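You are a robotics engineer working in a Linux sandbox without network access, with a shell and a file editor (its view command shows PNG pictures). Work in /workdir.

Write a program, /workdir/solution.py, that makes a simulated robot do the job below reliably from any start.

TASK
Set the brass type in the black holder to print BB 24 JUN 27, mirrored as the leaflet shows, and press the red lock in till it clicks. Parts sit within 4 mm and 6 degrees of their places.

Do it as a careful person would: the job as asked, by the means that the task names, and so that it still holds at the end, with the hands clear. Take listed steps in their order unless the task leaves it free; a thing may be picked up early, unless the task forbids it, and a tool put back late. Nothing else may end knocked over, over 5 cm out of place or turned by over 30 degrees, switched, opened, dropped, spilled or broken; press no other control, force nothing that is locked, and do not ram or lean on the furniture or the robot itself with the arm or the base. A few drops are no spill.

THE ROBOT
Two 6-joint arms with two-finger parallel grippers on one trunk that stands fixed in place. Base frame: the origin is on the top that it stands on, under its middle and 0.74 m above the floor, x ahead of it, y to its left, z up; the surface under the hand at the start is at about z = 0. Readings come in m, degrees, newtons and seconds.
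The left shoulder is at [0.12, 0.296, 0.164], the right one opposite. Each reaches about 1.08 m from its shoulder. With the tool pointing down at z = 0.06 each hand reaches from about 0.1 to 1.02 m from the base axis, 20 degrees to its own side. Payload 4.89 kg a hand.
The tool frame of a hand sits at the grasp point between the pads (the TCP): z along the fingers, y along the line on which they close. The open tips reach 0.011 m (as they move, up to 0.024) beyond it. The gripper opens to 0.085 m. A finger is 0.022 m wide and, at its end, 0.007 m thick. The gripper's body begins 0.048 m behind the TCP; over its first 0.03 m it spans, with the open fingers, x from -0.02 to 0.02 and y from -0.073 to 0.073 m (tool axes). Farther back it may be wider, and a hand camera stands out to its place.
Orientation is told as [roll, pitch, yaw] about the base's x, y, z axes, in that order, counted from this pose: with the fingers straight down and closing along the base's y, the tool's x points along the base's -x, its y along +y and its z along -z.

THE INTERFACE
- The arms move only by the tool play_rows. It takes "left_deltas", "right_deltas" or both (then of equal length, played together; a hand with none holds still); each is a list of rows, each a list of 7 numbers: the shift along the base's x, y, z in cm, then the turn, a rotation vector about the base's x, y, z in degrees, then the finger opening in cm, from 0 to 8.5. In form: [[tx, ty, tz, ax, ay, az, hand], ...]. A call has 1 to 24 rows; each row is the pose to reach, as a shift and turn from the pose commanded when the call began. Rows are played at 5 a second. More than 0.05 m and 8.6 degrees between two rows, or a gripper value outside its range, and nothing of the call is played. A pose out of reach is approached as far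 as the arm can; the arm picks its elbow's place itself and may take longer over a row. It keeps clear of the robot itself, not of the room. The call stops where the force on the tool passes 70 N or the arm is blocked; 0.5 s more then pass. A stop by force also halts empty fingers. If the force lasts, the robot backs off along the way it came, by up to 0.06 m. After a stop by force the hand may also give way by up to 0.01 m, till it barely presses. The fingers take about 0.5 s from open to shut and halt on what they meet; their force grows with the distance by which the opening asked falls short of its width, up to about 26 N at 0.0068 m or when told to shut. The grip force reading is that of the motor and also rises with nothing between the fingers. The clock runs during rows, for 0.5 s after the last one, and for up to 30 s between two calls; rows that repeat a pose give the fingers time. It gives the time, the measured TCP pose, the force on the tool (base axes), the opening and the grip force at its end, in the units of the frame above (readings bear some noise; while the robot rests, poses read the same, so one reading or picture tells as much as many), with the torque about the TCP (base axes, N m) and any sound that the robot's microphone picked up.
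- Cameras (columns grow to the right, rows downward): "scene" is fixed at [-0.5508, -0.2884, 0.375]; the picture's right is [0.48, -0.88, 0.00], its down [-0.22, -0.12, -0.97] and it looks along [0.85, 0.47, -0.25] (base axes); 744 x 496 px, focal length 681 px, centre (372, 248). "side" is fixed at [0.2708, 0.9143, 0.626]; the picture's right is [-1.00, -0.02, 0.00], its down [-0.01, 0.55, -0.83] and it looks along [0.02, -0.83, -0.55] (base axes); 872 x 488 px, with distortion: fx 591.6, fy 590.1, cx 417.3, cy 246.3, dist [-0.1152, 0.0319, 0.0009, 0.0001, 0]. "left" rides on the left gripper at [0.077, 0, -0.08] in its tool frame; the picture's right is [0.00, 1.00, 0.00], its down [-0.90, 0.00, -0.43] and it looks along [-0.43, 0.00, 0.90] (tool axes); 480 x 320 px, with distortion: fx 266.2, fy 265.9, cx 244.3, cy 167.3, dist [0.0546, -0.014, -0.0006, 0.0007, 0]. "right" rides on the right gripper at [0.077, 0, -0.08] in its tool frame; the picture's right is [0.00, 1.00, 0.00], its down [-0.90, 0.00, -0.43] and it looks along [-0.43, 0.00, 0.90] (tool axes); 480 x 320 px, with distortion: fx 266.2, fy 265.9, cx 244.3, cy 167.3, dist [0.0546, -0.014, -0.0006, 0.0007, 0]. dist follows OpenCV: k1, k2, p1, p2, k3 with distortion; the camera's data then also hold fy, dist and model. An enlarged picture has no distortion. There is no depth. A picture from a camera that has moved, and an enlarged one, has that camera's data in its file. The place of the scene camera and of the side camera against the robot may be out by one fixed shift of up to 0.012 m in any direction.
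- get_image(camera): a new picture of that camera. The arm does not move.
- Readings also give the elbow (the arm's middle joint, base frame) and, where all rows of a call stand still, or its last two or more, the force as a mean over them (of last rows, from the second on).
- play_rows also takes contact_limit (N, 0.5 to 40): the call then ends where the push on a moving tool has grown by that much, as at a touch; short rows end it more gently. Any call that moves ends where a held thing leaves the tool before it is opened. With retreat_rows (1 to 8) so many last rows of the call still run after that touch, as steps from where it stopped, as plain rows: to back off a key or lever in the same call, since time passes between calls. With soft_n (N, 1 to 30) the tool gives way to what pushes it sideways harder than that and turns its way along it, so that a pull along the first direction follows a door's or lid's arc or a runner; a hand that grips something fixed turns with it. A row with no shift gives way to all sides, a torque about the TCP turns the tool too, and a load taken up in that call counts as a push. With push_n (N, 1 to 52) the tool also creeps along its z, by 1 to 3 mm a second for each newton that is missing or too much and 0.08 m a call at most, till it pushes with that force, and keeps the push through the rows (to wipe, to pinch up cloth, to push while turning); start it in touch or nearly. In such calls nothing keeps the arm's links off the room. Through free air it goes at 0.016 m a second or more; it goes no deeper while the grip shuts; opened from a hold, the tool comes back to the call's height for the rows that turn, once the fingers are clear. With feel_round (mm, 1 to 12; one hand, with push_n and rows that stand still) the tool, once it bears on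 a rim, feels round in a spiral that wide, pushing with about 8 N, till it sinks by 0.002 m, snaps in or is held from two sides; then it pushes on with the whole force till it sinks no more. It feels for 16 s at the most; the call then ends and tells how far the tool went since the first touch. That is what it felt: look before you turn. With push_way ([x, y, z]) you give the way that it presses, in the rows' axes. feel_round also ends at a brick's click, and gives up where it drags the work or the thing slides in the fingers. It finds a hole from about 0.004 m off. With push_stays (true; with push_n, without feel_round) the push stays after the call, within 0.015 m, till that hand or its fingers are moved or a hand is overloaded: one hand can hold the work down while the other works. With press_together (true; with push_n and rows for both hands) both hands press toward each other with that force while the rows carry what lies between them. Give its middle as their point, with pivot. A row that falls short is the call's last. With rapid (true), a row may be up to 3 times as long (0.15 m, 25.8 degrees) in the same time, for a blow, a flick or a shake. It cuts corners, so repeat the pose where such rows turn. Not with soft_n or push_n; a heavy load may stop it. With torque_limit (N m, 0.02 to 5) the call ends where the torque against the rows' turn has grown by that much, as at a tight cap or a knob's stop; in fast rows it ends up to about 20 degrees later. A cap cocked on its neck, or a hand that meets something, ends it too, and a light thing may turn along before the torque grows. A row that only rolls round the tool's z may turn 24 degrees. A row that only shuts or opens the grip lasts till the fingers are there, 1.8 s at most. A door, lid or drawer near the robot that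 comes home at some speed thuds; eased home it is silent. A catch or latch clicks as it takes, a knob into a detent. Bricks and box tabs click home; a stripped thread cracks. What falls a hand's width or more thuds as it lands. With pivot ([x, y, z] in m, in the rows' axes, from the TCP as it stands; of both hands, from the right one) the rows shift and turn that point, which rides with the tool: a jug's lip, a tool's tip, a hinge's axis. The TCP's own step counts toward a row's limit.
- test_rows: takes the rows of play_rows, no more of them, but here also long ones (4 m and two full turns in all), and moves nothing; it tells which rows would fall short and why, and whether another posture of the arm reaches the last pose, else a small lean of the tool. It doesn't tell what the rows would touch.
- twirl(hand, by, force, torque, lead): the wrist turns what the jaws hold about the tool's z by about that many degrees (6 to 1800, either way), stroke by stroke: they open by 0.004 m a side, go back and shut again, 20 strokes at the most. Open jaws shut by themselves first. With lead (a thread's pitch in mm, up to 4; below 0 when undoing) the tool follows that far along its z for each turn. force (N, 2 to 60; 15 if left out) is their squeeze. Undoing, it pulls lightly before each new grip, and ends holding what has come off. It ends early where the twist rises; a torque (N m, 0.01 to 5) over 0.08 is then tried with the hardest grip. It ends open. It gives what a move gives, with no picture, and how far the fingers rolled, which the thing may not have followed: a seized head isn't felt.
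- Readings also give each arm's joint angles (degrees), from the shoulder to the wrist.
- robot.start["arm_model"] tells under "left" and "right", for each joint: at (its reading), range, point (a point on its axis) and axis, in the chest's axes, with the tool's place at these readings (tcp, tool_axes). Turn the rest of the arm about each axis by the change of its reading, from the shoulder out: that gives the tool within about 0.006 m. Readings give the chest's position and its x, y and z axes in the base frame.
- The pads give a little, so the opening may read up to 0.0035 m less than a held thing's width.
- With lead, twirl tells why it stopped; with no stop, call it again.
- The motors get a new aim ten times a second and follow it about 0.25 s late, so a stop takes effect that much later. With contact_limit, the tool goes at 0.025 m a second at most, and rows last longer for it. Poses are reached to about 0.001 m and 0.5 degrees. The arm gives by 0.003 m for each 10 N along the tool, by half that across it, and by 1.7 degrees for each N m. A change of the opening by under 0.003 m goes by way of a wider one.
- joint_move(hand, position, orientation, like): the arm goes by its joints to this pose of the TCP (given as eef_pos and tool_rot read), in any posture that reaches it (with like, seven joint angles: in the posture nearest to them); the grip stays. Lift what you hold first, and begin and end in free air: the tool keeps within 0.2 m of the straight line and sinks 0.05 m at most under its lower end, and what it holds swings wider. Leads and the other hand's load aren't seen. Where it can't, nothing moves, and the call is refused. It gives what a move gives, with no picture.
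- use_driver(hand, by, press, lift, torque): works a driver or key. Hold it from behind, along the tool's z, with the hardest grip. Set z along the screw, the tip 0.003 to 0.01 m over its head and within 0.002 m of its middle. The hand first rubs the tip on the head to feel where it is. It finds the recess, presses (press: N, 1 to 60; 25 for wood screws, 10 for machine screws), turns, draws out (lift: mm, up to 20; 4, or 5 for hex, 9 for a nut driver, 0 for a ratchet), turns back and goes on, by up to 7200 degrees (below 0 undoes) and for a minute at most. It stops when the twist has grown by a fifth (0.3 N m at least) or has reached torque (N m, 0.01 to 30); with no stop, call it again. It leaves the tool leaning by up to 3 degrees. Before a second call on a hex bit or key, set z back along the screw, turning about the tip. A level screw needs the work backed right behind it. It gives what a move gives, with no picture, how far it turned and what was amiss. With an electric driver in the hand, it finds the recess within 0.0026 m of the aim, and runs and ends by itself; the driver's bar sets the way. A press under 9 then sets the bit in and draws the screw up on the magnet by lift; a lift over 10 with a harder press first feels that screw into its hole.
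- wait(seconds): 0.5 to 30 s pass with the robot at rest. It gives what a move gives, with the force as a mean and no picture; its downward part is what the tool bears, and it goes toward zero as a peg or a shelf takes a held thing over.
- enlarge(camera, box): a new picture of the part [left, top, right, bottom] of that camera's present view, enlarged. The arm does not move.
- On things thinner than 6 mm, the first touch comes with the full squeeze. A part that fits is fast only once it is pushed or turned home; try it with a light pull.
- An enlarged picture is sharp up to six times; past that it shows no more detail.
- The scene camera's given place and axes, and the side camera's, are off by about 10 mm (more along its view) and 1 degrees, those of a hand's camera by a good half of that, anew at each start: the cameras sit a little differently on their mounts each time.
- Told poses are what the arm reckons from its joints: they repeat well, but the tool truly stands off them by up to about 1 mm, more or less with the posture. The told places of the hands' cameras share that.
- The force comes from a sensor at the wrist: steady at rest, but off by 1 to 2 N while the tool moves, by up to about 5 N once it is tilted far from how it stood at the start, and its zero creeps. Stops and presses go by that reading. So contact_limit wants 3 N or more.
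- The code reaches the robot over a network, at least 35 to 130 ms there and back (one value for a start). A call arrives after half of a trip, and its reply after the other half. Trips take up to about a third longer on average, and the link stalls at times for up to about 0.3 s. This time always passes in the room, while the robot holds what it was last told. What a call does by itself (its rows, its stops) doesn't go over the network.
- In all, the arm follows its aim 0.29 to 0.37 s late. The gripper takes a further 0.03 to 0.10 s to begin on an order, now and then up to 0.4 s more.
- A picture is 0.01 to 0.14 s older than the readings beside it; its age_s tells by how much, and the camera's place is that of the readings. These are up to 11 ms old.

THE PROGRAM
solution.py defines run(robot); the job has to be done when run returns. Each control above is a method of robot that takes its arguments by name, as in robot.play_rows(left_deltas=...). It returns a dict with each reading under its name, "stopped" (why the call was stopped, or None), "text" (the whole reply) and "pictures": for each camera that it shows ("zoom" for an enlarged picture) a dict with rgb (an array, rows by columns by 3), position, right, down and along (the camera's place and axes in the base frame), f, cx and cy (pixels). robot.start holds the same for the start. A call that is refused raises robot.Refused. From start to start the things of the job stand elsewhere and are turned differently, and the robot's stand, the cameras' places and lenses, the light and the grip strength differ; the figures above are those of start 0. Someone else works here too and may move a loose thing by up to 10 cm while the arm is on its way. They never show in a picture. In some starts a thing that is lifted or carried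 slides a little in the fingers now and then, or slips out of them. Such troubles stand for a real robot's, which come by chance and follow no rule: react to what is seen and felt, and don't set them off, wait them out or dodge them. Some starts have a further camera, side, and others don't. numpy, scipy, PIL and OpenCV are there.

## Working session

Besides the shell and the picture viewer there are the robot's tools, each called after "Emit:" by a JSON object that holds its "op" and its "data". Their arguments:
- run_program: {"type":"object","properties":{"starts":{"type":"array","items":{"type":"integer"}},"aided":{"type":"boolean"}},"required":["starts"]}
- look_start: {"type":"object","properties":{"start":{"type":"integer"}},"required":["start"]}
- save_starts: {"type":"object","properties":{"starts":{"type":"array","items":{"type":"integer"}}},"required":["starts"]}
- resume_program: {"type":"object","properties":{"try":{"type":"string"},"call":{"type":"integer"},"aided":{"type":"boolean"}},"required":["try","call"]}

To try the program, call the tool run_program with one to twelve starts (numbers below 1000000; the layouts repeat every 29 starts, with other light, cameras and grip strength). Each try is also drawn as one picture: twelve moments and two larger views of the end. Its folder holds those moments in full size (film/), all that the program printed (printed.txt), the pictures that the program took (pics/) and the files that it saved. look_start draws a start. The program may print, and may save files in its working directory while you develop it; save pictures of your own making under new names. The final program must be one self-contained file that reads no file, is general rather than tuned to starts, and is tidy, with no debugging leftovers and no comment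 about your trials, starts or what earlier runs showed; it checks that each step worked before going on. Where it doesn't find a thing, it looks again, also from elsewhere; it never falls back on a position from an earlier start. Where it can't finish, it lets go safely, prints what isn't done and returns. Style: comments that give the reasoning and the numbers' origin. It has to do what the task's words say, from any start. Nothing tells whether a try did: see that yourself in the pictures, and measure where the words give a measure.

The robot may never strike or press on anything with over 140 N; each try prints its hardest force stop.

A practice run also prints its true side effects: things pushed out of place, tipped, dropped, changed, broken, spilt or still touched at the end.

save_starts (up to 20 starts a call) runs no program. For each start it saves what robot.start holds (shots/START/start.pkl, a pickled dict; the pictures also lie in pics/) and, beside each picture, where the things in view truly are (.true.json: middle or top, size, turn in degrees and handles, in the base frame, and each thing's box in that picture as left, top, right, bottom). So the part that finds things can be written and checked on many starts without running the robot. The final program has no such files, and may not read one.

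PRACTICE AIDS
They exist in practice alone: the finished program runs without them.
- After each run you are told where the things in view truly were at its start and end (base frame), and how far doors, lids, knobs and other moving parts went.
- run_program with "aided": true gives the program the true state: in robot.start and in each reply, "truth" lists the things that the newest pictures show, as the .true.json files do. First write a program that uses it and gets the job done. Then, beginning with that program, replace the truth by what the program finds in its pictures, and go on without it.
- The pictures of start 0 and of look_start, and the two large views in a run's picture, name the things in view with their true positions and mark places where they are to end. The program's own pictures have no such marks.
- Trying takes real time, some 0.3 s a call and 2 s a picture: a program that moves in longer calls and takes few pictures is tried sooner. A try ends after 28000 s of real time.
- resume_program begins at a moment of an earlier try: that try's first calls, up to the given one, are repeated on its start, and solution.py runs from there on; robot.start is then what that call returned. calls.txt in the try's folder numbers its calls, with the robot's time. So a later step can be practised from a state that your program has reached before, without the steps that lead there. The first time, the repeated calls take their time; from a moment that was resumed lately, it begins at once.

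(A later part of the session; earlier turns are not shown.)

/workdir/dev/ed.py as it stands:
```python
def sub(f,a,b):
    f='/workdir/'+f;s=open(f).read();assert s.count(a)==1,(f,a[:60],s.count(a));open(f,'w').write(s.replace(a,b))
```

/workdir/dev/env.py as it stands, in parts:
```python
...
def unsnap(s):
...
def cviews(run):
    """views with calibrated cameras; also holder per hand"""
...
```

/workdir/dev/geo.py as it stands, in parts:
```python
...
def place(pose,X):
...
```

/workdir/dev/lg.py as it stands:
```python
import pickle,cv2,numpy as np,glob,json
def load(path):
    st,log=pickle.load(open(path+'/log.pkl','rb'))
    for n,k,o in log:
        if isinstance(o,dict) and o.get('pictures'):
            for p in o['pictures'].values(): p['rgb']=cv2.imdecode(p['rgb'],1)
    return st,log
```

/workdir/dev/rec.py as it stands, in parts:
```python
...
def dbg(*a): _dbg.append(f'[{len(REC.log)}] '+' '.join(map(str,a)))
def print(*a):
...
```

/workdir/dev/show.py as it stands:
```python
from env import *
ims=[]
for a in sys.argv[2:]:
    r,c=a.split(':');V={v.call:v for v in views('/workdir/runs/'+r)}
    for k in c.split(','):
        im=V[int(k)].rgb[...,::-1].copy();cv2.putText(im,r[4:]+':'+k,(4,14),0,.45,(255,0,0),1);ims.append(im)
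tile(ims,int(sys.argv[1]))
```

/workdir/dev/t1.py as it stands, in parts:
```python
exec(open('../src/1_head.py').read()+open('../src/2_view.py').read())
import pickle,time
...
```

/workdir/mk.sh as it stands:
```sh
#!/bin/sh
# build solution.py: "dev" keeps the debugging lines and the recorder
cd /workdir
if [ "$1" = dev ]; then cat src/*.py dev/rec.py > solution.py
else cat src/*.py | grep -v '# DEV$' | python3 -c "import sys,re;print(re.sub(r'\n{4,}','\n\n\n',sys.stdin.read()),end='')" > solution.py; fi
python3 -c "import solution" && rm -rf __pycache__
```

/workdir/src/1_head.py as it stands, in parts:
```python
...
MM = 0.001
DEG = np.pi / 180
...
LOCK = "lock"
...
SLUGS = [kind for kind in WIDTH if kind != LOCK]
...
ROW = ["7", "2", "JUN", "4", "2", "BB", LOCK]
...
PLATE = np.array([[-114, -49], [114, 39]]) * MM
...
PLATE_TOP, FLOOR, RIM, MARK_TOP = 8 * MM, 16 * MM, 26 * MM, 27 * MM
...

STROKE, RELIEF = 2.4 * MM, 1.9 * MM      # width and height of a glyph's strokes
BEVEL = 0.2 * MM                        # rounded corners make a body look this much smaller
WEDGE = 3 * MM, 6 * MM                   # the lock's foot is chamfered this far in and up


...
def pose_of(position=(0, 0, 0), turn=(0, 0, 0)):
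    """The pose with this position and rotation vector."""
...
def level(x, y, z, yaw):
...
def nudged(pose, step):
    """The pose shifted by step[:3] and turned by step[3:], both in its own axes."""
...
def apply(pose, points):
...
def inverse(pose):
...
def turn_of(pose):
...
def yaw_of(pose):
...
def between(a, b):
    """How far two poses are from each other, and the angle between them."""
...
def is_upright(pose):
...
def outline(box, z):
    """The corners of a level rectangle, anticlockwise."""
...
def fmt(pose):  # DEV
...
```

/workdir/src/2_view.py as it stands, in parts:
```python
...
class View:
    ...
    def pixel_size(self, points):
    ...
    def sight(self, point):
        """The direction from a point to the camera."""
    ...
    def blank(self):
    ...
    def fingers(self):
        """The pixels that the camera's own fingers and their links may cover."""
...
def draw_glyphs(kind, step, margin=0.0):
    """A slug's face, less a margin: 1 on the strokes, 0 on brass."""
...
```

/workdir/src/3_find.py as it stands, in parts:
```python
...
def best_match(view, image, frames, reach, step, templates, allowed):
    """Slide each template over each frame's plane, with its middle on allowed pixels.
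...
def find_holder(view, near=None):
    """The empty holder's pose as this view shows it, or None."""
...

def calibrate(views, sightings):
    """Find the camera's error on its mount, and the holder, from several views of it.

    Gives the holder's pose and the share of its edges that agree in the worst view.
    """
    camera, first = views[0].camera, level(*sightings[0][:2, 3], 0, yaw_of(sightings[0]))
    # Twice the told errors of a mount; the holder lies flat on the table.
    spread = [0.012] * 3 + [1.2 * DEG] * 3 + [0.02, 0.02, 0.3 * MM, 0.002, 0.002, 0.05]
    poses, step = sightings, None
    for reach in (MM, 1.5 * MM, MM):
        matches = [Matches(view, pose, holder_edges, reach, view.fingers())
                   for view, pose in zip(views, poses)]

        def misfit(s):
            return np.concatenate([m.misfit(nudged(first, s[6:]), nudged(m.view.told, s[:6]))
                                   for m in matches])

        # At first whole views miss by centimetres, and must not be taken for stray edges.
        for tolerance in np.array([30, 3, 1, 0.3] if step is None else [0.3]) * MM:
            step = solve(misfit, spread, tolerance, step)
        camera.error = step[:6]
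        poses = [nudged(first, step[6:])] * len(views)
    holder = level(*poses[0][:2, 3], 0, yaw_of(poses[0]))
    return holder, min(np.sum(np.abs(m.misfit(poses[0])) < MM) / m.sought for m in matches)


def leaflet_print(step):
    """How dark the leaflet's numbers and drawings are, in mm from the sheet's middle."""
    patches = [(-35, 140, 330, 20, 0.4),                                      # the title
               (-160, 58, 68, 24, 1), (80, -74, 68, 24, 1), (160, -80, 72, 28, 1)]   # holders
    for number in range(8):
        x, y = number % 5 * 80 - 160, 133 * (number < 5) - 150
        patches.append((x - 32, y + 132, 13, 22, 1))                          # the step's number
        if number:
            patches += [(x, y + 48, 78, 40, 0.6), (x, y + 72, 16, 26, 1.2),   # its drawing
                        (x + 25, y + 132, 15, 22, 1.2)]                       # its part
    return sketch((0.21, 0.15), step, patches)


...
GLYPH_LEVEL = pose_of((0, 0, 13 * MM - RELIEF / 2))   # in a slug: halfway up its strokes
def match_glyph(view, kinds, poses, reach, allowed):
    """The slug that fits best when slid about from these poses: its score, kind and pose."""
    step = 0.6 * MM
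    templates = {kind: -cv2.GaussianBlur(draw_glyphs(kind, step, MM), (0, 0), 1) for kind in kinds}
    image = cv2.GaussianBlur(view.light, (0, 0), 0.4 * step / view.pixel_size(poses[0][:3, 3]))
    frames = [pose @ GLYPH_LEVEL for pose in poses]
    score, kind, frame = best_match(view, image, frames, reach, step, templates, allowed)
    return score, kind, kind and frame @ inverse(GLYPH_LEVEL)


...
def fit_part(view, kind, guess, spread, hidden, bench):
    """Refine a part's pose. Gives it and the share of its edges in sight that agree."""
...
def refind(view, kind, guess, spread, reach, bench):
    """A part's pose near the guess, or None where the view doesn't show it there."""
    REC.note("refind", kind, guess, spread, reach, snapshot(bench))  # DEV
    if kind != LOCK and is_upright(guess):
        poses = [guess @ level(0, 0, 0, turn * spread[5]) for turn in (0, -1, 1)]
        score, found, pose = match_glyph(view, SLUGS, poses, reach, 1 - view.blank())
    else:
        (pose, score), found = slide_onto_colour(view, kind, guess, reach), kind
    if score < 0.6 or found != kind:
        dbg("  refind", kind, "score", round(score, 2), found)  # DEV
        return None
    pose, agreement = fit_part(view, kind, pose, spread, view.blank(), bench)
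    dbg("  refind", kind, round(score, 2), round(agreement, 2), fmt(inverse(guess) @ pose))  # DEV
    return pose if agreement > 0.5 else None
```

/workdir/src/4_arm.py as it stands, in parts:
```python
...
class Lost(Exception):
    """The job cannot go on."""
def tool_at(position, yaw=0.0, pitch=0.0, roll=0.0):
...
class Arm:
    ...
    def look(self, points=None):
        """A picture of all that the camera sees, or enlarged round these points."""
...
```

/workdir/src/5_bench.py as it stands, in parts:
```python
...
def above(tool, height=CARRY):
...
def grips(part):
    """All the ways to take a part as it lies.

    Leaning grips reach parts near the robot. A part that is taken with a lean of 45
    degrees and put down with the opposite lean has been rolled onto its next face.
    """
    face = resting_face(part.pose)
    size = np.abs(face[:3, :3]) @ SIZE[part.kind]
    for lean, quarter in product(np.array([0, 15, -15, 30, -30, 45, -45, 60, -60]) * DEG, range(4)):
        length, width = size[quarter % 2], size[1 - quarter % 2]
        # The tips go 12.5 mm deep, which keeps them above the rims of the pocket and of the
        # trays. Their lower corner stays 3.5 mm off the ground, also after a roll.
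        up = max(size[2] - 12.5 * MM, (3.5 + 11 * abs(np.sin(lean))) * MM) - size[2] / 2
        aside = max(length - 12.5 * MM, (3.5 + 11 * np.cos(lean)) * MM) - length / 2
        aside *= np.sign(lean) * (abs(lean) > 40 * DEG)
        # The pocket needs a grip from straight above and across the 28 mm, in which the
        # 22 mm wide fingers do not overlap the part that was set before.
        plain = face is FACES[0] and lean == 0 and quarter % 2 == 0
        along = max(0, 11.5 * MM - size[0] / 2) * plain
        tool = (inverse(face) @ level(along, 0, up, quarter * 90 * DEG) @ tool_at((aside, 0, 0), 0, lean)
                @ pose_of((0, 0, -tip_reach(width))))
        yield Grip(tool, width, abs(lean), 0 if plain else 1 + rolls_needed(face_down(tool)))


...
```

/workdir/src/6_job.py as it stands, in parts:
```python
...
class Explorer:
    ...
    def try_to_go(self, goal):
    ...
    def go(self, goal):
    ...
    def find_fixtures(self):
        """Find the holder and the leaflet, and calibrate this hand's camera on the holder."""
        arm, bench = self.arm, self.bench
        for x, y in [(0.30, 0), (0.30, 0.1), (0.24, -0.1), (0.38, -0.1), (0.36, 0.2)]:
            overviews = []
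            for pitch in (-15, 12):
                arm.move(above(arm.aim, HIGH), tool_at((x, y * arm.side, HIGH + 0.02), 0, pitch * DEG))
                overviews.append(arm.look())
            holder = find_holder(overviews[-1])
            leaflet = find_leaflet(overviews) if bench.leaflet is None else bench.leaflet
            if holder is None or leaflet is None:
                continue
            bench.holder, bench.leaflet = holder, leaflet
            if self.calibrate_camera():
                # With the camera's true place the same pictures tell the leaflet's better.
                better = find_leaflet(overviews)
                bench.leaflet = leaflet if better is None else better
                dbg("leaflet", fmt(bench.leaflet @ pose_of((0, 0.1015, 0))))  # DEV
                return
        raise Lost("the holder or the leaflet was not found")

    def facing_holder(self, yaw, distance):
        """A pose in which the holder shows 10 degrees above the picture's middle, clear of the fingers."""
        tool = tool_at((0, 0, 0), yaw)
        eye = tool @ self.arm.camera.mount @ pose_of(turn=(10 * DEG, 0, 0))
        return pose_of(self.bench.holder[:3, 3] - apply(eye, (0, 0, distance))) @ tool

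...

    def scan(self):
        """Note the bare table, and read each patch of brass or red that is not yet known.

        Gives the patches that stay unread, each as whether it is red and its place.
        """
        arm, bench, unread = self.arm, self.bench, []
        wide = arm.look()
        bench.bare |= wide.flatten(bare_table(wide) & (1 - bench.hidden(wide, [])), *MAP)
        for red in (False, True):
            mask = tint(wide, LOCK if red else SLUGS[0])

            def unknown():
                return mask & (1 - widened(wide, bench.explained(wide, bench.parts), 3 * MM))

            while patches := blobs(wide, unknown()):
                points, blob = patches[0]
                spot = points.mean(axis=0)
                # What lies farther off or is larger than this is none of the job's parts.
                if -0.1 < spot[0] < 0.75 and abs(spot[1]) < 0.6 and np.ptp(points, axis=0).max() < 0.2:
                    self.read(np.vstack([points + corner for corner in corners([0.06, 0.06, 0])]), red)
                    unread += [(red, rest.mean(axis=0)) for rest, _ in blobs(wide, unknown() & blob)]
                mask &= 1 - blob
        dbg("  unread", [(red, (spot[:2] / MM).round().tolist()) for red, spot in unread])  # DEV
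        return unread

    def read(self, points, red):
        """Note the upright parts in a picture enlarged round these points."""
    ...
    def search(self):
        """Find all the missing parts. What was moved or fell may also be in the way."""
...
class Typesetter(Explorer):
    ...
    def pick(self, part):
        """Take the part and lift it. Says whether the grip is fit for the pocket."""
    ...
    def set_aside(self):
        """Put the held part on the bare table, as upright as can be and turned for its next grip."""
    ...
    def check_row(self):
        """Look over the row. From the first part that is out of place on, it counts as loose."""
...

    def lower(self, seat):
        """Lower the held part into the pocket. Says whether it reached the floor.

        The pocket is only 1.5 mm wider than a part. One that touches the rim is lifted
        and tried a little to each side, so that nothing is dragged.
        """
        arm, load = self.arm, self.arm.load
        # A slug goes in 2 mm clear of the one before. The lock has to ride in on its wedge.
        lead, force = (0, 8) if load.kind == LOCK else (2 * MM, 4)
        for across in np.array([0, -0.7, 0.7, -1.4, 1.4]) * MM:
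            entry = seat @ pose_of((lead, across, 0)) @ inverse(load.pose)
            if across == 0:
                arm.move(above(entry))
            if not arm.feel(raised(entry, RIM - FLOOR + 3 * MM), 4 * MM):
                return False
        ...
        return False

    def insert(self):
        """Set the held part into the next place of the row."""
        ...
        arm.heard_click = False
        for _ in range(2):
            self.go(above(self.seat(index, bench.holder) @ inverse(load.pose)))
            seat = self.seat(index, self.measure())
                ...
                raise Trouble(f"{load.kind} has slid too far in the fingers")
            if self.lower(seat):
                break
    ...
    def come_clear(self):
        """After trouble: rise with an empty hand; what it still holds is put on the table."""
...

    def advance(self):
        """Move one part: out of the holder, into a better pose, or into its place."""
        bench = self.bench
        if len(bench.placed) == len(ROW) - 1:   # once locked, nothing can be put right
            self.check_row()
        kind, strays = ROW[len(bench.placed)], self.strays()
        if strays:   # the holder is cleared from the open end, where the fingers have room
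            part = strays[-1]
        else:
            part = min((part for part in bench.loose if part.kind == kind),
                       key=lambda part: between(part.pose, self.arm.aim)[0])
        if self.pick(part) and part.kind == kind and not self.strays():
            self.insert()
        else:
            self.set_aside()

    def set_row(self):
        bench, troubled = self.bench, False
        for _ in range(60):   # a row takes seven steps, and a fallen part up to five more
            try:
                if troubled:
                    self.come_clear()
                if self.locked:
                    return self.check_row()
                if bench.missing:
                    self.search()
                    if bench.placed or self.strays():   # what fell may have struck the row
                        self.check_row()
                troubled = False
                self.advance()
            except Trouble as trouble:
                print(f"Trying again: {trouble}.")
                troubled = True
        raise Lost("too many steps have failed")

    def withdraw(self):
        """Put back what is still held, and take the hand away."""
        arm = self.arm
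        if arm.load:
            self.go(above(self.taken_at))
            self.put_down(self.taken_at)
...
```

```bash
cd /workdir; grep -n -B6 -A3 "not seen in the fingers" runs/025_start9/dev.txt | cut -c1-220; echo; grep -n -B12 -A3 "no longer" runs/025_start6/dev.txt | cut -c1-220; echo;  grep -n -B5 -A6 "no longer" runs/025_start7/dev.txt | cut -c1-220; grep -H "press\|heard" runs/02[35]_start*/dev.txt | cut -c6-200
```

```text
44-[122]   at 2 ([2.54, 0.01, 0.39], [-0.21, -0.04, 0.03]) 128.2
45-[126] pick JUN right 0 0 0.028 5
46-[129]   refind JUN 0.89 0.94 ([2.0, -1.42, 2.71], [-0.02, -0.28, 0.21])
47-[132]   refind JUN 0.81 0.89 ([-0.06, -0.04, -0.0], [-0.01, -0.02, 0.02])
48-[132]   beside ([-0.01, -0.03, 0.12], [0.16, -0.05, -0.31]) z -0.6
49-[137]   refind JUN score 0.57 4
50:[137] Trying again: JUN is not seen in the fingers as it was taken.
51-[139] aside ([360.0, 0.0, 13.0], [-0.0, -0.0, -90.0]) 3
52-[142]   stands ([-0.49, -0.4, -8.02], [-0.1, -0.1, -0.1]) [ 0.3  0.2 -1.8]
53-[145] pick JUN right 0 0 0.028 3

86-[202]   refind 2 0.94 0.81 ([1.16, -0.09, 0.16], [-0.05, 0.03, 0.48])
87-[202]   at 2 ([1.16, -0.09, 0.16], [-0.05, 0.03, 0.48]) 228.0
88-[203]   refind JUN 0.92 0.84 ([0.95, -0.18, 0.01], [-0.04, -0.11, -0.04])
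89-[203]   at JUN ([0.95, -0.18, 0.01], [-0.04, -0.11, -0.04]) 228.0
90-[204]   refind 4 0.96 0.85 ([0.46, 0.1, 0.04], [-0.0, 0.01, -0.41])
91-[204]   at 4 ([0.46, 0.1, 0.04], [-0.0, 0.01, -0.41]) 228.0
92-[205]   refind 2 0.95 0.95 ([0.52, -0.08, 0.33], [-0.14, -0.24, -0.15])
93-[205]   at 2 ([0.52, -0.08, 0.33], [-0.14, -0.24, -0.15]) 228.0
94-[206]   refind BB score 0.42 BB
95-[207] pick BB right 0 0 0.028 3
96-[209]   refind BB 0.9 0.95 ([-0.15, 0.62, 0.1], [-0.17, 0.16, 0.04])
97-[212]   refind BB score 0.19 JUL
98:[212] Trying again: BB is no longer where it was seen.
99-[213] search ['BB']
100-[218]   found BB ([207.78, -32.92, 13.11], [-0.24, 0.01, -170.36])
101-[218]   unread []

33-[100]   refind 7 0.87 0.95 ([0.32, 0.24, 0.44], [-0.04, -0.23, -0.33])
34-[100]   at 7 ([0.32, 0.24, 0.44], [-0.04, -0.23, -0.33]) 106.6
35-[101] pick 2 left 0 0 0.028 3
36-[103]   refind 2 0.91 0.99 ([-1.72, -0.25, -3.48], [-0.13, 0.09, 0.09])
37-[106]   refind 2 score 0.27 7
38:[106] Trying again: 2 is no longer where it was seen.
39-[107] search ['2']
40-[112]   found 2 ([485.96, -24.21, 13.82], [-0.51, -0.46, -117.2])
41-[112]   unread []
42-[115]   refind 7 0.95 0.84 ([1.3, -0.01, 0.65], [0.14, -0.32, -0.11])
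43-[115]   at 7 ([1.3, -0.01, 0.65], [0.14, -0.32, -0.11]) 123.8
44-[116]   refind 2 score 0.46 7
023_start0/dev.txt:[521] ['heard: snap']
023_start1/dev.txt:[233] ['heard: snap']
023_start3/dev.txt:[339] ['heard: snap']
023_start5/dev.txt:[245] ['heard: snap']
025_start10/dev.txt:[287] ['heard: snap']
025_start10/dev.txt:[287]   press 12 ([0.06, -0.1, -0.48], [0.0, -0.2, 0.0]) [-0.3 -1.   1. ] True
025_start11/dev.txt:[235] ['heard: snap']
025_start11/dev.txt:[235]   press 12 ([-0.27, 0.23, -0.76], [-0.2, 0.2, 0.0]) [-0.3  0.   1.7] True
025_start2/dev.txt:[439] ['heard: snap']
025_start2/dev.txt:[439]   press 12 ([0.18, 0.18, -0.04], [-0.0, -0.3, -0.06]) [-0.8  0.5  1.3] True
025_start4/dev.txt:[244] ['heard: snap']
025_start4/dev.txt:[244]   press 12 ([0.19, 0.27, -0.54], [-0.3, -0.3, 0.04]) [0.5 0.1 1.8] True
025_start6/dev.txt:[277] ['heard: snap']
025_start6/dev.txt:[277]   press 12 ([0.4, -0.0, -0.65], [0.2, 0.0, 0.06]) [0.5 0.2 0.7] True
025_start7/dev.txt:[330] ['heard: snap']
025_start7/dev.txt:[330]   press 12 ([0.25, 0.16, -0.39], [-0.1, -0.1, -0.15]) [-0.2  0.2  1.4] True
025_start9/dev.txt:[313] ['heard: snap']
```

```bash
cd /workdir/dev; grep -H "refind JUN" ../runs/02[35]_start*/dev.txt | cut -c9-60 | awk '{print $1,$4,$5}' | tr '\n' ';' | cut -c1-2500; python3 show.py 3 025_start9:132,137 025_start6:212
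```

```text
023_start0/dev.txt:[124] 0.9 0.93;023_start0/dev.txt:[127] 0.83 0.88;023_start0/dev.txt:[132] 0.67 0.93;023_start0/dev.txt:[140] 0.77 0.82;023_start0/dev.txt:[163] 0.93 0.74;023_start0/dev.txt:[206] 0.93 0.74;023_start0/dev.txt:[250] 0.94 0.75;023_start0/dev.txt:[290] 0.94 0.73;023_start0/dev.txt:[357] 0.94 0.75;023_start0/dev.txt:[421] 0.92 0.74;023_start0/dev.txt:[467] 0.93 0.78;023_start0/dev.txt:[491] 0.92 0.81;023_start0/dev.txt:[499] 0.92 0.83;023_start0/dev.txt:[530] 0.91 0.76;023_start1/dev.txt:[126] 0.85 0.89;023_start1/dev.txt:[129] 0.73 0.88;023_start1/dev.txt:[135] 0.71 0.94;023_start1/dev.txt:[143] 0.82 0.83;023_start1/dev.txt:[211] 0.91 0.74;023_start1/dev.txt:[242] 0.92 0.74;023_start3/dev.txt:[138] 0.88 0.94;023_start3/dev.txt:[141] 0.83 0.92;023_start3/dev.txt:[146] 0.72 0.88;023_start3/dev.txt:[154] 0.79 0.82;023_start3/dev.txt:[319] 0.93 0.74;023_start3/dev.txt:[348] 0.92 0.72;023_start5/dev.txt:[138] 0.85 0.93;023_start5/dev.txt:[141] 0.83 0.85;023_start5/dev.txt:[146] 0.77 0.88;023_start5/dev.txt:[154] 0.87 0.85;023_start5/dev.txt:[225] 0.95 0.82;023_start5/dev.txt:[254] 0.92 0.82;025_start10/dev.txt:[126] 0.91 0.94;025_start10/dev.txt:[129] 0.81 0.9;025_start10/dev.txt:[134] 0.72 0.96;025_start10/dev.txt:[142] 0.85 0.94;025_start10/dev.txt:[262] 0.93 0.87;025_start10/dev.txt:[294] 0.94 0.85;025_start11/dev.txt:[128] 0.83 0.92;025_start11/dev.txt:[131] 0.81 0.85;025_start11/dev.txt:[136] 0.71 0.88;025_start11/dev.txt:[144] 0.84 0.85;025_start11/dev.txt:[210] 0.93 0.9;025_start11/dev.txt:[242] 0.93 0.91;025_start2/dev.txt:[125] 0.82 0.93;025_start2/dev.txt:[128] 0.74 0.87;025_start2/dev.txt:[134] 0.72 0.93;025_start2/dev.txt:[142] 0.84 0.93;025_start2/dev.txt:[310] 0.93 0.9;025_start2/dev.txt:[415] 0.93 0.84;025_start2/dev.txt:[446] 0.92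 0.85;025_start4/dev.txt:[121] 0.88 0.93;025_start4/dev.txt:[124] 0.7 0.9;025_start4/dev.txt:[129] 0.73 0.91;025_start4/dev.txt:[137] 0.83 0.93;025_start4/dev.txt:[220] 0.91 0.83;025_start4/dev.txt:[251] 0.93 0.83;025_start6/dev.txt:[122] 0.89 0.93;025_start6/dev.txt:[125] 0.8 0.87;025_start6/dev.txt:[131] 0.7 0.93;025_start6/dev.txt:[139] 0.83 0.92;025_start6/dev.txt:[203] 0.92 0.84;025_start6/dev.txt:[223] 0.94 0.85;025_start6/dev.txt:[252] 0.93 0.85;025_start6/dev.txt:[284] 0.95 0.85;025_start7/dev.txt:[139] 0.83 0.95;025_start7/dev.txt:[142] 0.71 0.91;025_start7/dev.txt:[153] 0.92 0.93;025_start7/dev.txt:[156] 0.81 0.89;025_start7/dev.txt:[161] 0.72 0.93;025_start7/dev.txt:[169] 0.83 0.98;025_start7/
```

View /tmp/a.png

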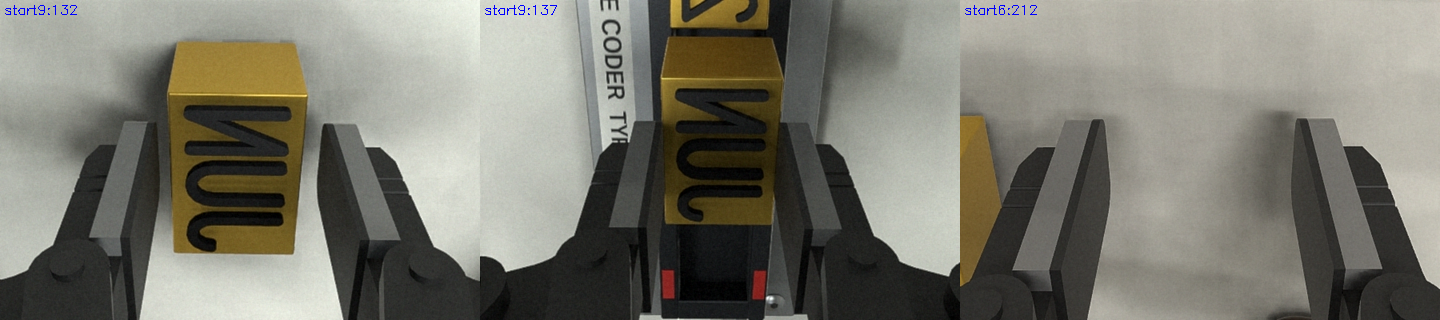

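```bash
cd /workdir/dev; cat > c17.py <<'E'
import env
from env import *
data=[]
for path in sorted(glob.glob('/workdir/runs/02[35]_start*')):
    r=path.split('/')[-1]
    if r=='025_start8':continue
    V,H=cviews(r);N=pickle.load(open(path+'/notes.pkl','rb'))
    L=open(path+'/dev.txt').read()
    for n in N:
        if n[1]=='refind' and n[2]!=LOCK and is_upright(n[3]):
            line=re.search(rf'\[{n[0]}\]   refind .*',L)[0]
            data.append((r,n[0],V[n[0]],n[2],n[3],n[4],n[5],'score' not in line or (r,n[0])==('025_start9',137)))
def mg(view,kinds,poses,reach,allowed,log,relief,hp):
    step=0.6*MM
    image=cv2.GaussianBlur(view.light,(0,0),0.4*step/view.pixel_size(poses[0][:3,3]))
    if log:image=np.log(image+log)
    if hp:image=image-cv2.GaussianBlur(image,(0,0),hp*MM/view.pixel_size(poses[0][:3,3]))
    out={}
    for kind in kinds:
        t=draw_glyphs(kind,step,MM)
        if relief:
            s=poses[0][:3,:3].T@view.sight(poses[0][:3,3]);d=s[:2]/max(s[2],.3)*RELIEF/2/step
            t=np.max([ndimage.shift(t,d[::-1]*k,order=1) for k in(-1,0,1)],axis=0)
        t=-cv2.GaussianBlur(t,(0,0),1)
        out[kind]=best_match(view,image,[p@GLYPH_LEVEL for p in poses],reach,step,{kind:t},allowed)[0]
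    return out
for par in [(0,0,0),(0,1,0),(10,0,0),(10,1,0),(10,1,5),(0,1,5)]:
    R=[];W=[];A=[]
    for r,k,v,kind,guess,spread,reach,ok in data[::2]+[d for d in data if d[1]==137 or not d[7]]:
        o=mg(v,SLUGS,[guess@level(0,0,0,t*spread[5]) for t in(0,-1,1)],reach,1-v.blank(),*par)
        own=o.pop(kind)
        if ok:R.append(own);W.append(own-max(o.values()))
        else:A.append(own)
    print(par,len(R),'right',np.percentile(R,[0,2,10,50]).round(2),'margin',np.percentile(W,[0,2,10,50]).round(2),'absent',len(A),np.percentile(A,[50,90,100]).round(2))
E
time python3 c17.py
```

```text
(0, 0, 0) 239 right [0.51 0.7  0.8  0.88] margin [-0.06  0.11  0.17  0.24] absent 12 [0.37 0.42 0.42]
(0, 1, 0) 239 right [0.54 0.76 0.86 0.92] margin [-0.05  0.12  0.19  0.25] absent 12 [0.38 0.46 0.46]
(10, 0, 0) 239 right [0.58 0.77 0.84 0.91] margin [-0.04  0.09  0.17  0.24] absent 12 [0.38 0.43 0.44]
(10, 1, 0) 239 right [0.6  0.83 0.89 0.94] margin [-0.06  0.09  0.19  0.25] absent 12 [0.41 0.46 0.46]
(10, 1, 5) 239 right [0.61 0.8  0.85 0.92] margin [0.05 0.12 0.16 0.25] absent 12 [0.42 0.47 0.48]
(0, 1, 5) 239 right [0.44 0.69 0.78 0.92] margin [-0.07  0.05  0.15  0.25] absent 12 [0.39 0.47 0.48]
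real	0m29.859s
user	0m29.790s
sys	0m0.256s
```

```bash
cd /workdir/dev; cat > c18.py <<'E'
from env import *
r='025_start9';V,H=cviews(r);N=pickle.load(open(f'/workdir/runs/{r}/notes.pkl','rb'))
n=[n for n in N if n[0]==137 and n[1]=='refind'][0];v=V[137];kind,guess,spread,reach,sn=n[2:]
for dz in(-8,-6,-4,-2,0,2):
  for tilt in (-8,0,8):
    g=nudged(guess,[0,0,dz*MM,0,tilt*DEG,0])
    s,k,p=match_glyph(v,['JUN'],[g],reach,1-v.blank())
    p2,a=fit_part(v,kind,p,spread,v.blank(),unsnap(sn))
    print(dz,tilt,round(s,2),round(a,2),fmt(inverse(guess)@p2))
E
python3 c18.py; cd ..; python3 dev/calls.py runs/025_start9 130 143 | cut -c1-200; grep -h "holder 0" runs/025_start*/dev.txt | sed 's/.*held//' | head -60
```

```text
-8 -8 0.54 0.95 ([-0.68, -0.2, -8.42], [-0.09, -0.69, 0.01])
-8 0 0.71 0.95 ([-0.68, -0.2, -8.42], [-0.09, -0.68, 0.01])
-8 8 0.53 0.96 ([-0.69, -0.2, -8.42], [-0.09, -0.68, 0.01])
-6 -8 0.48 0.95 ([-0.68, -0.2, -8.42], [-0.09, -0.69, 0.02])
-6 0 0.68 0.95 ([-0.68, -0.2, -8.42], [-0.09, -0.68, 0.01])
-6 8 0.58 0.96 ([-0.69, -0.2, -8.41], [-0.09, -0.68, 0.01])
-4 -8 0.42 0.95 ([-0.68, -0.2, -8.42], [-0.09, -0.69, 0.01])
-4 0 0.64 0.95 ([-0.69, -0.2, -8.41], [-0.09, -0.68, 0.01])
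-4 8 0.62 0.95 ([-0.69, -0.2, -8.41], [-0.09, -0.68, 0.01])
-2 -8 0.35 0.95 ([-0.68, -0.2, -8.42], [-0.09, -0.69, 0.01])
-2 0 0.58 0.95 ([-0.69, -0.2, -8.41], [-0.09, -0.68, 0.01])
-2 8 0.65 0.95 ([-0.69, -0.2, -8.41], [-0.09, -0.67, 0.01])
0 -8 0.3 0.31 ([6.68, 0.68, 0.69], [0.21, -4.19, -0.12])
0 0 0.51 0.95 ([-0.69, -0.2, -8.41], [-0.09, -0.68, 0.01])
0 8 0.65 0.95 ([-0.69, -0.2, -8.41], [-0.09, -0.67, 0.01])
2 -8 0.3 0.31 ([6.44, 0.71, 1.09], [0.11, -4.43, 0.0])
2 0 0.43 0.95 ([-0.69, -0.2, -8.41], [-0.09, -0.68, 0.01])
2 8 0.46 0.96 ([-0.74, -0.2, -8.37], [-0.08, -0.61, 0.02])
130 play r 1 [0.2, 0.0, 0.0, 0.2, -0.2, 0.2, 3.7] {} -> [0.0382, -0.1351, 0.0949] [0.0, 0.0, 45.1] 0.0371 [0.4, 0.1, 0.1] t 140.7  
131 play r 15 [0.0, 0.0, -5.8, 0.0, -0.0, 0.0, 3.7] {'contact_limit': 4.0} -> [0.0386, -0.1349, 0.0367] [-0.3, -0.4, 45.6] 0.0371 [0.2, 0.5, 0.4] t 144.3  
132 enlarge right [134.0, 143.0, 369.0, 300.0]
133 play r 4 [0.0, 0.0, 0.0, 0.0, 0.0, 0.0, 0.0] {} -> [0.0386, -0.1349, 0.0367] [-0.2, -0.5, 45.6] 0.0282 [-0.2, 0.8, 0.5] t 146.1  
134 play r 3 [0.0, 0.0, 5.8, -0.0, 0.0, 0.0, 0.0] {} -> [0.0382, -0.1357, 0.0954] [-0.2, -0.5, 45.6] 0.0282 [-0.1, 0.0, -2.3] t 147.4  
135 test_rows every row is in reach
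136 play r 17 [23.6, 16.2, -0.0, 0.4, 0.4, -135.4, 0.0] {} -> [0.2749, 0.0275, 0.0952] [0.1, 0.3, -90.0] 0.0282 [0.0, 0.0, -2.5] t 151.5  
137 enlarge right [125.0, 138.0, 377.0, 307.0]
138 play r 1 [0.0, 0.0, 0.0, 0.0, 0.0, 0.0, 0.0] {} -> [0.2748, 0.0274, 0.0952] [0.1, 0.3, -89.9] 0.0282 [-0.1, -0.1, -2.3] t 152.4  
139 test_rows every row is in reach
140 play r 4 [8.5, -2.8, -0.0, -0.1, 0.0, 0.0, 0.0] {} -> [0.3606, -0.0002, 0.095] [0.1, -0.1, -89.9] 0.0282 [0.0, 0.2, -2.4] t 154.0  
141 play r 13 [-0.0, 0.0, -5.0, 0.0, 0.0, -0.0, 0.0] {'contact_limit': 4.0} -> [0.3598, -0.0004, 0.0451] [0.2, -0.1, -89.9] 0.0282 [0.1, 0.3, -1.6] t 157.3  
142 play r 14 [0.0, 0.0, -1.3, 0.0, 0.0, -0.0, 0.0] {'contact_limit': 4.0} -> [0.3596, -0.0005, 0.0451] [0.1, -0.1, -89.9] 0.0282 [0.3, 0.2, -1.8] t 158.3 stopped in row 3 (right hand): the force on t
143 play r 4 [0.0, 0.0, 0.0, 0.0, 0.0, -0.0, 3.6] {} -> [0.3599, -0.0003, 0.045] [0.1, -0.1, -89.9] 0.0365 [0.3, -0.1, 0.2] t 159.8  
 ([-2.11, 0.28, 25.43], [-0.49, 0.1, -179.63])
 ([-1.82, 0.39, 25.73], [-0.38, 0.65, 179.76])
 ([-0.92, -0.03, 24.71], [-0.05, -0.08, -0.11])
 ([3.48, -0.19, 24.31], [-0.18, -0.15, -0.2])
 ([0.94, -0.27, 24.88], [-0.11, 0.4, 0.22])
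 ([-0.58, -0.19, 23.58], [0.02, -0.49, -0.16])
 ([-1.08, 0.17, 30.27], [-0.02, 1.91, -0.13])
 ([3.42, -0.81, 24.05], [-0.24, 0.53, -0.21])
 ([-5.83, 0.85, 25.08], [-0.14, -0.33, -179.83])
 ([-0.65, 0.04, 24.37], [0.25, 0.27, -179.98])
 ([3.96, -0.74, 23.48], [-0.42, 0.19, -0.04])
 ([3.79, -0.63, 24.3], [-0.29, -0.81, 0.11])
 ([-0.05, -0.97, 24.17], [0.05, -0.54, 0.73])
 ([-0.46, -1.1, 30.22], [-0.25, 1.35, 0.31])
 ([3.73, 1.26, 24.52], [-0.21, -0.77, -0.01])
 ([3.2, 0.98, 24.25], [0.13, -0.19, -0.11])
 ([-1.68, -0.33, 24.8], [-0.09, -0.49, 0.04])
 ([4.39, 1.15, 24.2], [-0.11, -0.57, -0.06])
 ([1.03, 0.39, 29.65], [-0.02, 0.38, 179.63])
 ([-0.89, -0.11, 29.52], [0.18, 1.58, -0.79])
 ([-4.58, 0.45, 24.85], [0.01, -0.03, -179.81])
 ([3.0, -1.16, 25.76], [-0.3, 0.92, -0.05])
 ([0.21, -1.38, 24.86], [0.06, -0.14, 0.25])
 ([-5.41, 0.49, 25.69], [-1.2, 0.05, -179.62])
 ([3.29, -1.28, 24.44], [-0.34, 0.55, -0.32])
 ([-0.1, 0.16, 24.55], [-0.01, -0.33, -179.92])
 ([1.31, 0.1, 30.11], [-0.11, 2.11, 0.61])
 ([3.1, 1.09, 24.38], [-0.15, -0.21, 0.4])
 ([3.69, 1.27, 23.9], [-0.37, 0.44, 0.11])
 ([-0.34, -0.42, 23.72], [0.1, 0.04, 0.59])
 ([-4.01, -0.02, 24.51], [0.41, 0.09, -179.61])
 ([2.93, -0.79, 27.68], [-0.29, 0.14, 0.32])
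 ([-0.11, 0.05, 24.12], [0.3, -0.02, -179.44])
 ([0.0, -0.63, 29.66], [0.05, 1.18, 0.25])
 ([3.48, -0.82, 24.51], [-0.29, 0.01, -0.02])
 ([3.17, -1.22, 23.75], [-0.32, -0.02, -0.05])
 ([-0.17, -0.9, 24.12], [0.03, 0.04, 0.09])
 ([-4.17, 0.6, 25.07], [-0.05, -0.21, -179.83])
 ([-4.66, 0.27, 24.92], [-0.25, 0.73, 179.73])
 ([-0.87, -0.49, 24.67], [-0.08, -0.32, 179.88])
 ([2.45, 0.29, 29.19], [0.06, 1.14, -0.12])
 ([3.93, -1.12, 24.41], [-0.15, -0.76, -0.35])
 ([4.97, -0.91, 24.03], [-0.32, -0.21, -0.41])
 ([4.89, -0.85, 23.96], [-0.56, -0.09, -0.73])
 ([3.4, -1.09, 24.85], [-0.37, 0.13, -0.42])
 ([3.26, -0.95, 24.88], [-0.63, 0.13, -0.83])
 ([3.48, -0.82, 25.23], [-0.33, 0.05, -0.33])
 ([3.53, -1.1, 25.3], [-0.7, 0.12, -0.68])
 ([3.21, -1.18, 24.69], [-0.34, -0.11, -0.38])
 ([3.21, -1.23, 24.47], [-0.62, -0.1, -0.78])
 ([3.44, -1.19, 23.56], [-0.36, -0.18, -0.3])
 ([3.21, -1.05, 24.25], [-0.67, -0.04, -0.63])
 ([2.67, -0.95, 24.73], [-0.32, -0.08, -0.24])
 ([2.95, -1.0, 25.05], [-0.67, -0.05, -0.62])
 ([3.44, -1.07, 24.95], [-0.33, 0.09, -0.38])
 ([3.19, -1.01, 25.17], [-0.62, 0.16, -0.83])
 ([3.11, -0.79, 24.37], [-0.28, -0.15, -0.54])
 ([2.95, -1.22, 24.48], [-0.6, -0.26, -0.98])
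 ([3.29, -0.56, 24.05], [-0.13, -0.06, -0.57])
 ([3.73, -1.17, 24.39], [-0.45, -0.35, -0.5])
```

```bash
cd /workdir; cat > /tmp/e.py <<'E'
import sys;sys.path.insert(0,'/workdir/dev')
from ed import sub
s=open('/workdir/src/3_find.py').read()
a=s.index('def calibrate(views');b=s.index('def leaflet_print')
s=s[:a]+'''def calibrate(views, sightings):
    """Find the camera's error on its mount: the one with which all sightings are of one holder.

    Gives the holder's pose and how far the worst sighting then lies from it.
    """
    first = level(*sightings[0][:2, 3], 0, yaw_of(sightings[0]))
    # Twice the told errors of a mount; the holder lies flat on the table.
    spread = np.array([0.012] * 3 + [1.2 * DEG] * 3 + [0.02, 0.02, 0.5 * MM, 0.001, 0.001, 0.05])
    # The arm stands up to 1 mm off its told pose, and a view tells yaw better than tilt.
    scatter = np.array([0.5 * MM] * 3 + [0.4 * DEG, 0.4 * DEG, 0.1 * DEG])

    def misses(step):
        offs = [inverse(nudged(first, step[6:])) @ nudged(view.told, step[:6])
                @ inverse(view.eye) @ pose for view, pose in zip(views, sightings)]
        return np.array([np.r_[off[:3, 3], turn_of(off)] for off in offs])

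    best = least_squares(lambda units: np.r_[np.ravel(misses(units * spread) / scatter), units],
                         np.zeros(12), loss="soft_l1").x * spread
    holder = nudged(first, best[6:])
    worst = np.linalg.norm(misses(best)[:, :3], axis=1).max()
    return best[:6], level(*holder[:2, 3], 0, yaw_of(holder)), worst


'''+s[b:]
s=s.replace("Gives the holder's pose and how far the worst sighting then lies from it.","Gives that error, the holder's pose and how far the worst sighting lies from it.")
open('/workdir/src/3_find.py','w').write(s)
sub('src/3_find.py','''    image = cv2.GaussianBlur(view.light, (0, 0), 0.4 * step / view.pixel_size(poses[0][:3, 3]))
''','''    image = cv2.GaussianBlur(view.light, (0, 0), 0.4 * step / view.pixel_size(poses[0][:3, 3]))
    image = np.log(image + 10)   # evens out the hand's shadow
''')
sub('src/3_find.py','''        poses = [guess @ level(0, 0, 0, turn * spread[5]) for turn in (0, -1, 1)]
''','''        poses = [guess @ level(0, 0, rise * spread[2], turn * spread[5])
                 for rise, turn in [(0, 0), (0, -1), (0, 1), (-1.3, 0), (1.3, 0)]]
''')
s=open('/workdir/src/6_job.py').read()
a=s.index('    def facing_holder');b=s.index('    def scan(self)')
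s=s[:a]+'''    def facing_holder(self, yaw, distance, aside=0.0):
        """A pose that shows the holder 10 degrees above the picture's middle, clear of the fingers."""
        tool = tool_at((0, 0, 0), yaw)
        eye = tool @ self.arm.camera.mount @ pose_of(turn=(10 * DEG, 0, 0))
        return pose_of(self.bench.holder[:3, 3] - apply(eye, (aside, 0, distance))) @ tool

    def calibrate_camera(self, twist):
        """Turns tell a camera's shift, distances its tilt, and steps aside its roll."""
        arm, bench = self.arm, self.bench
        plate = apply(bench.holder, outline(PLATE + [[-0.02], [0.02]], PLATE_TOP))
        views, sightings = [], []
        for yaw, *stand in [(0, 0.34, -0.08), (0, 0.34, 0.08), (0, 0.22),
                            (80, 0.32), (80, 0.43), (-80, 0.43), (-80, 0.32)]:
            if self.try_to_go(self.facing_holder(yaw * DEG + twist, *stand)):
                view = arm.look(plate)
                sighting = find_holder(view, bench.holder)
                if sighting is not None:
                    views.append(view)
                    sightings.append(sighting)
        dbg("calibration views", len(views))  # DEV
        if len(views) < 4:
            return False
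        error, holder, worst = calibrate(views, sightings)
        dbg("calibrated", arm.name, round(worst / MM, 2), fmt(holder), fmt(nudged(np.eye(4), error)))  # DEV
        if worst > 2.5 * MM:   # twice what the arm's and the views' scatter explain
            return False
        arm.camera.error, arm.holder, bench.holder = error, holder, holder
        return True

'''+s[b:]
a=s.index('    def advance(self)');b=s.index('    def withdraw(self)')
s=s[:a]+'''    def advance(self):
        """Move one part: out of the holder, into a better pose, or into its place."""
        bench = self.bench
        kind, strays = ROW[len(bench.placed)], self.strays()
        if strays:   # the holder is cleared from the open end, where the fingers have room
            part = strays[-1]
        else:
            part = min((part for part in bench.loose if part.kind == kind),
                       key=lambda part: between(part.pose, self.arm.aim)[0])
        if self.pick(part) and part.kind == kind and not self.strays():
            self.insert()
        else:
            self.set_aside()

    def set_row(self):
        """Take one step after another, each chosen from what is known by then."""
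        bench, troubled, in_doubt = self.bench, False, False
        for _ in range(80):   # the row takes nine steps, and a fallen part up to seven more
            try:
                if troubled:
                    self.come_clear()
                    troubled = False
                if self.locked:
                    return self.check_row()
                if bench.missing:
                    in_doubt = bool(bench.placed)   # what fell may have struck the row
                    self.search()
                    in_doubt |= bool(self.strays())
                elif in_doubt:
                    self.check_row()
                    in_doubt = False
                else:
                    self.advance()
                    in_doubt = len(bench.placed) == len(ROW) - 1   # the lock will fix it for good
            except Trouble as trouble:
                print(f"Trying again: {trouble}.")
                troubled = True
        raise Lost("too many steps have failed")

'''+s[b:]
open('/workdir/src/6_job.py','w').write(s)
sub('src/6_job.py','''        for x, y in [(0.30, 0), (0.30, 0.1), (0.24, -0.1), (0.38, -0.1), (0.36, 0.2)]:
''','''        for x, y, twist in [(0.30, 0, 0), (0.30, 0.1, 20), (0.24, -0.1, -20),
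                            (0.38, -0.1, 40), (0.36, 0.2, -40)]:
''')
sub('src/6_job.py','if self.calibrate_camera():','if self.calibrate_camera(twist * DEG):')
sub('src/5_bench.py','along = max(0, 11.5 * MM - size[0] / 2) * plain','along = max(0, 13 * MM - size[0] / 2) * plain')
sub('src/5_bench.py','22 mm wide fingers do not overlap the part that was set before.','22 mm wide fingers stay 2 mm clear of the part that was set before.')
sub('src/6_job.py','def lower(self, seat):','def lower(self, seat, lead):')
sub('src/6_job.py','''        # A slug goes in 2 mm clear of the one before. The lock has to ride in on its wedge.
        lead, force = (0, 8) if load.kind == LOCK else (2 * MM, 4)
''','''        # A slug goes in clear of the one before. The lock has to ride in on its wedge.
        lead, force = (0, 8) if load.kind == LOCK else (lead, 4)
''')
sub('src/6_job.py','''        for _ in range(2):
            self.go(above(self.seat''','''        for lead in (2 * MM, 5 * MM):
            self.go(above(self.seat''')
sub('src/6_job.py','if self.lower(seat):','if self.lower(seat, lead):')
sub('src/1_head.py','''STROKE, RELIEF = 2.4 * MM, 1.9 * MM      # width and height of a glyph's strokes
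BEVEL = 0.2 * MM                        # rounded corners make a body look this much smaller
WEDGE = 3 * MM, 6 * MM                   # the lock's foot is chamfered this far in and up
''','''STROKE, RELIEF = 2.4 * MM, 1.9 * MM   # width and height of a glyph's strokes
BEVEL = 0.2 * MM                      # rounded corners make a body look this much smaller
WEDGE = 3 * MM, 6 * MM                # the lock's foot is chamfered this far in and up
''')
E
python3 /tmp/e.py && ./mk.sh dev
```

```text
(no output)
```

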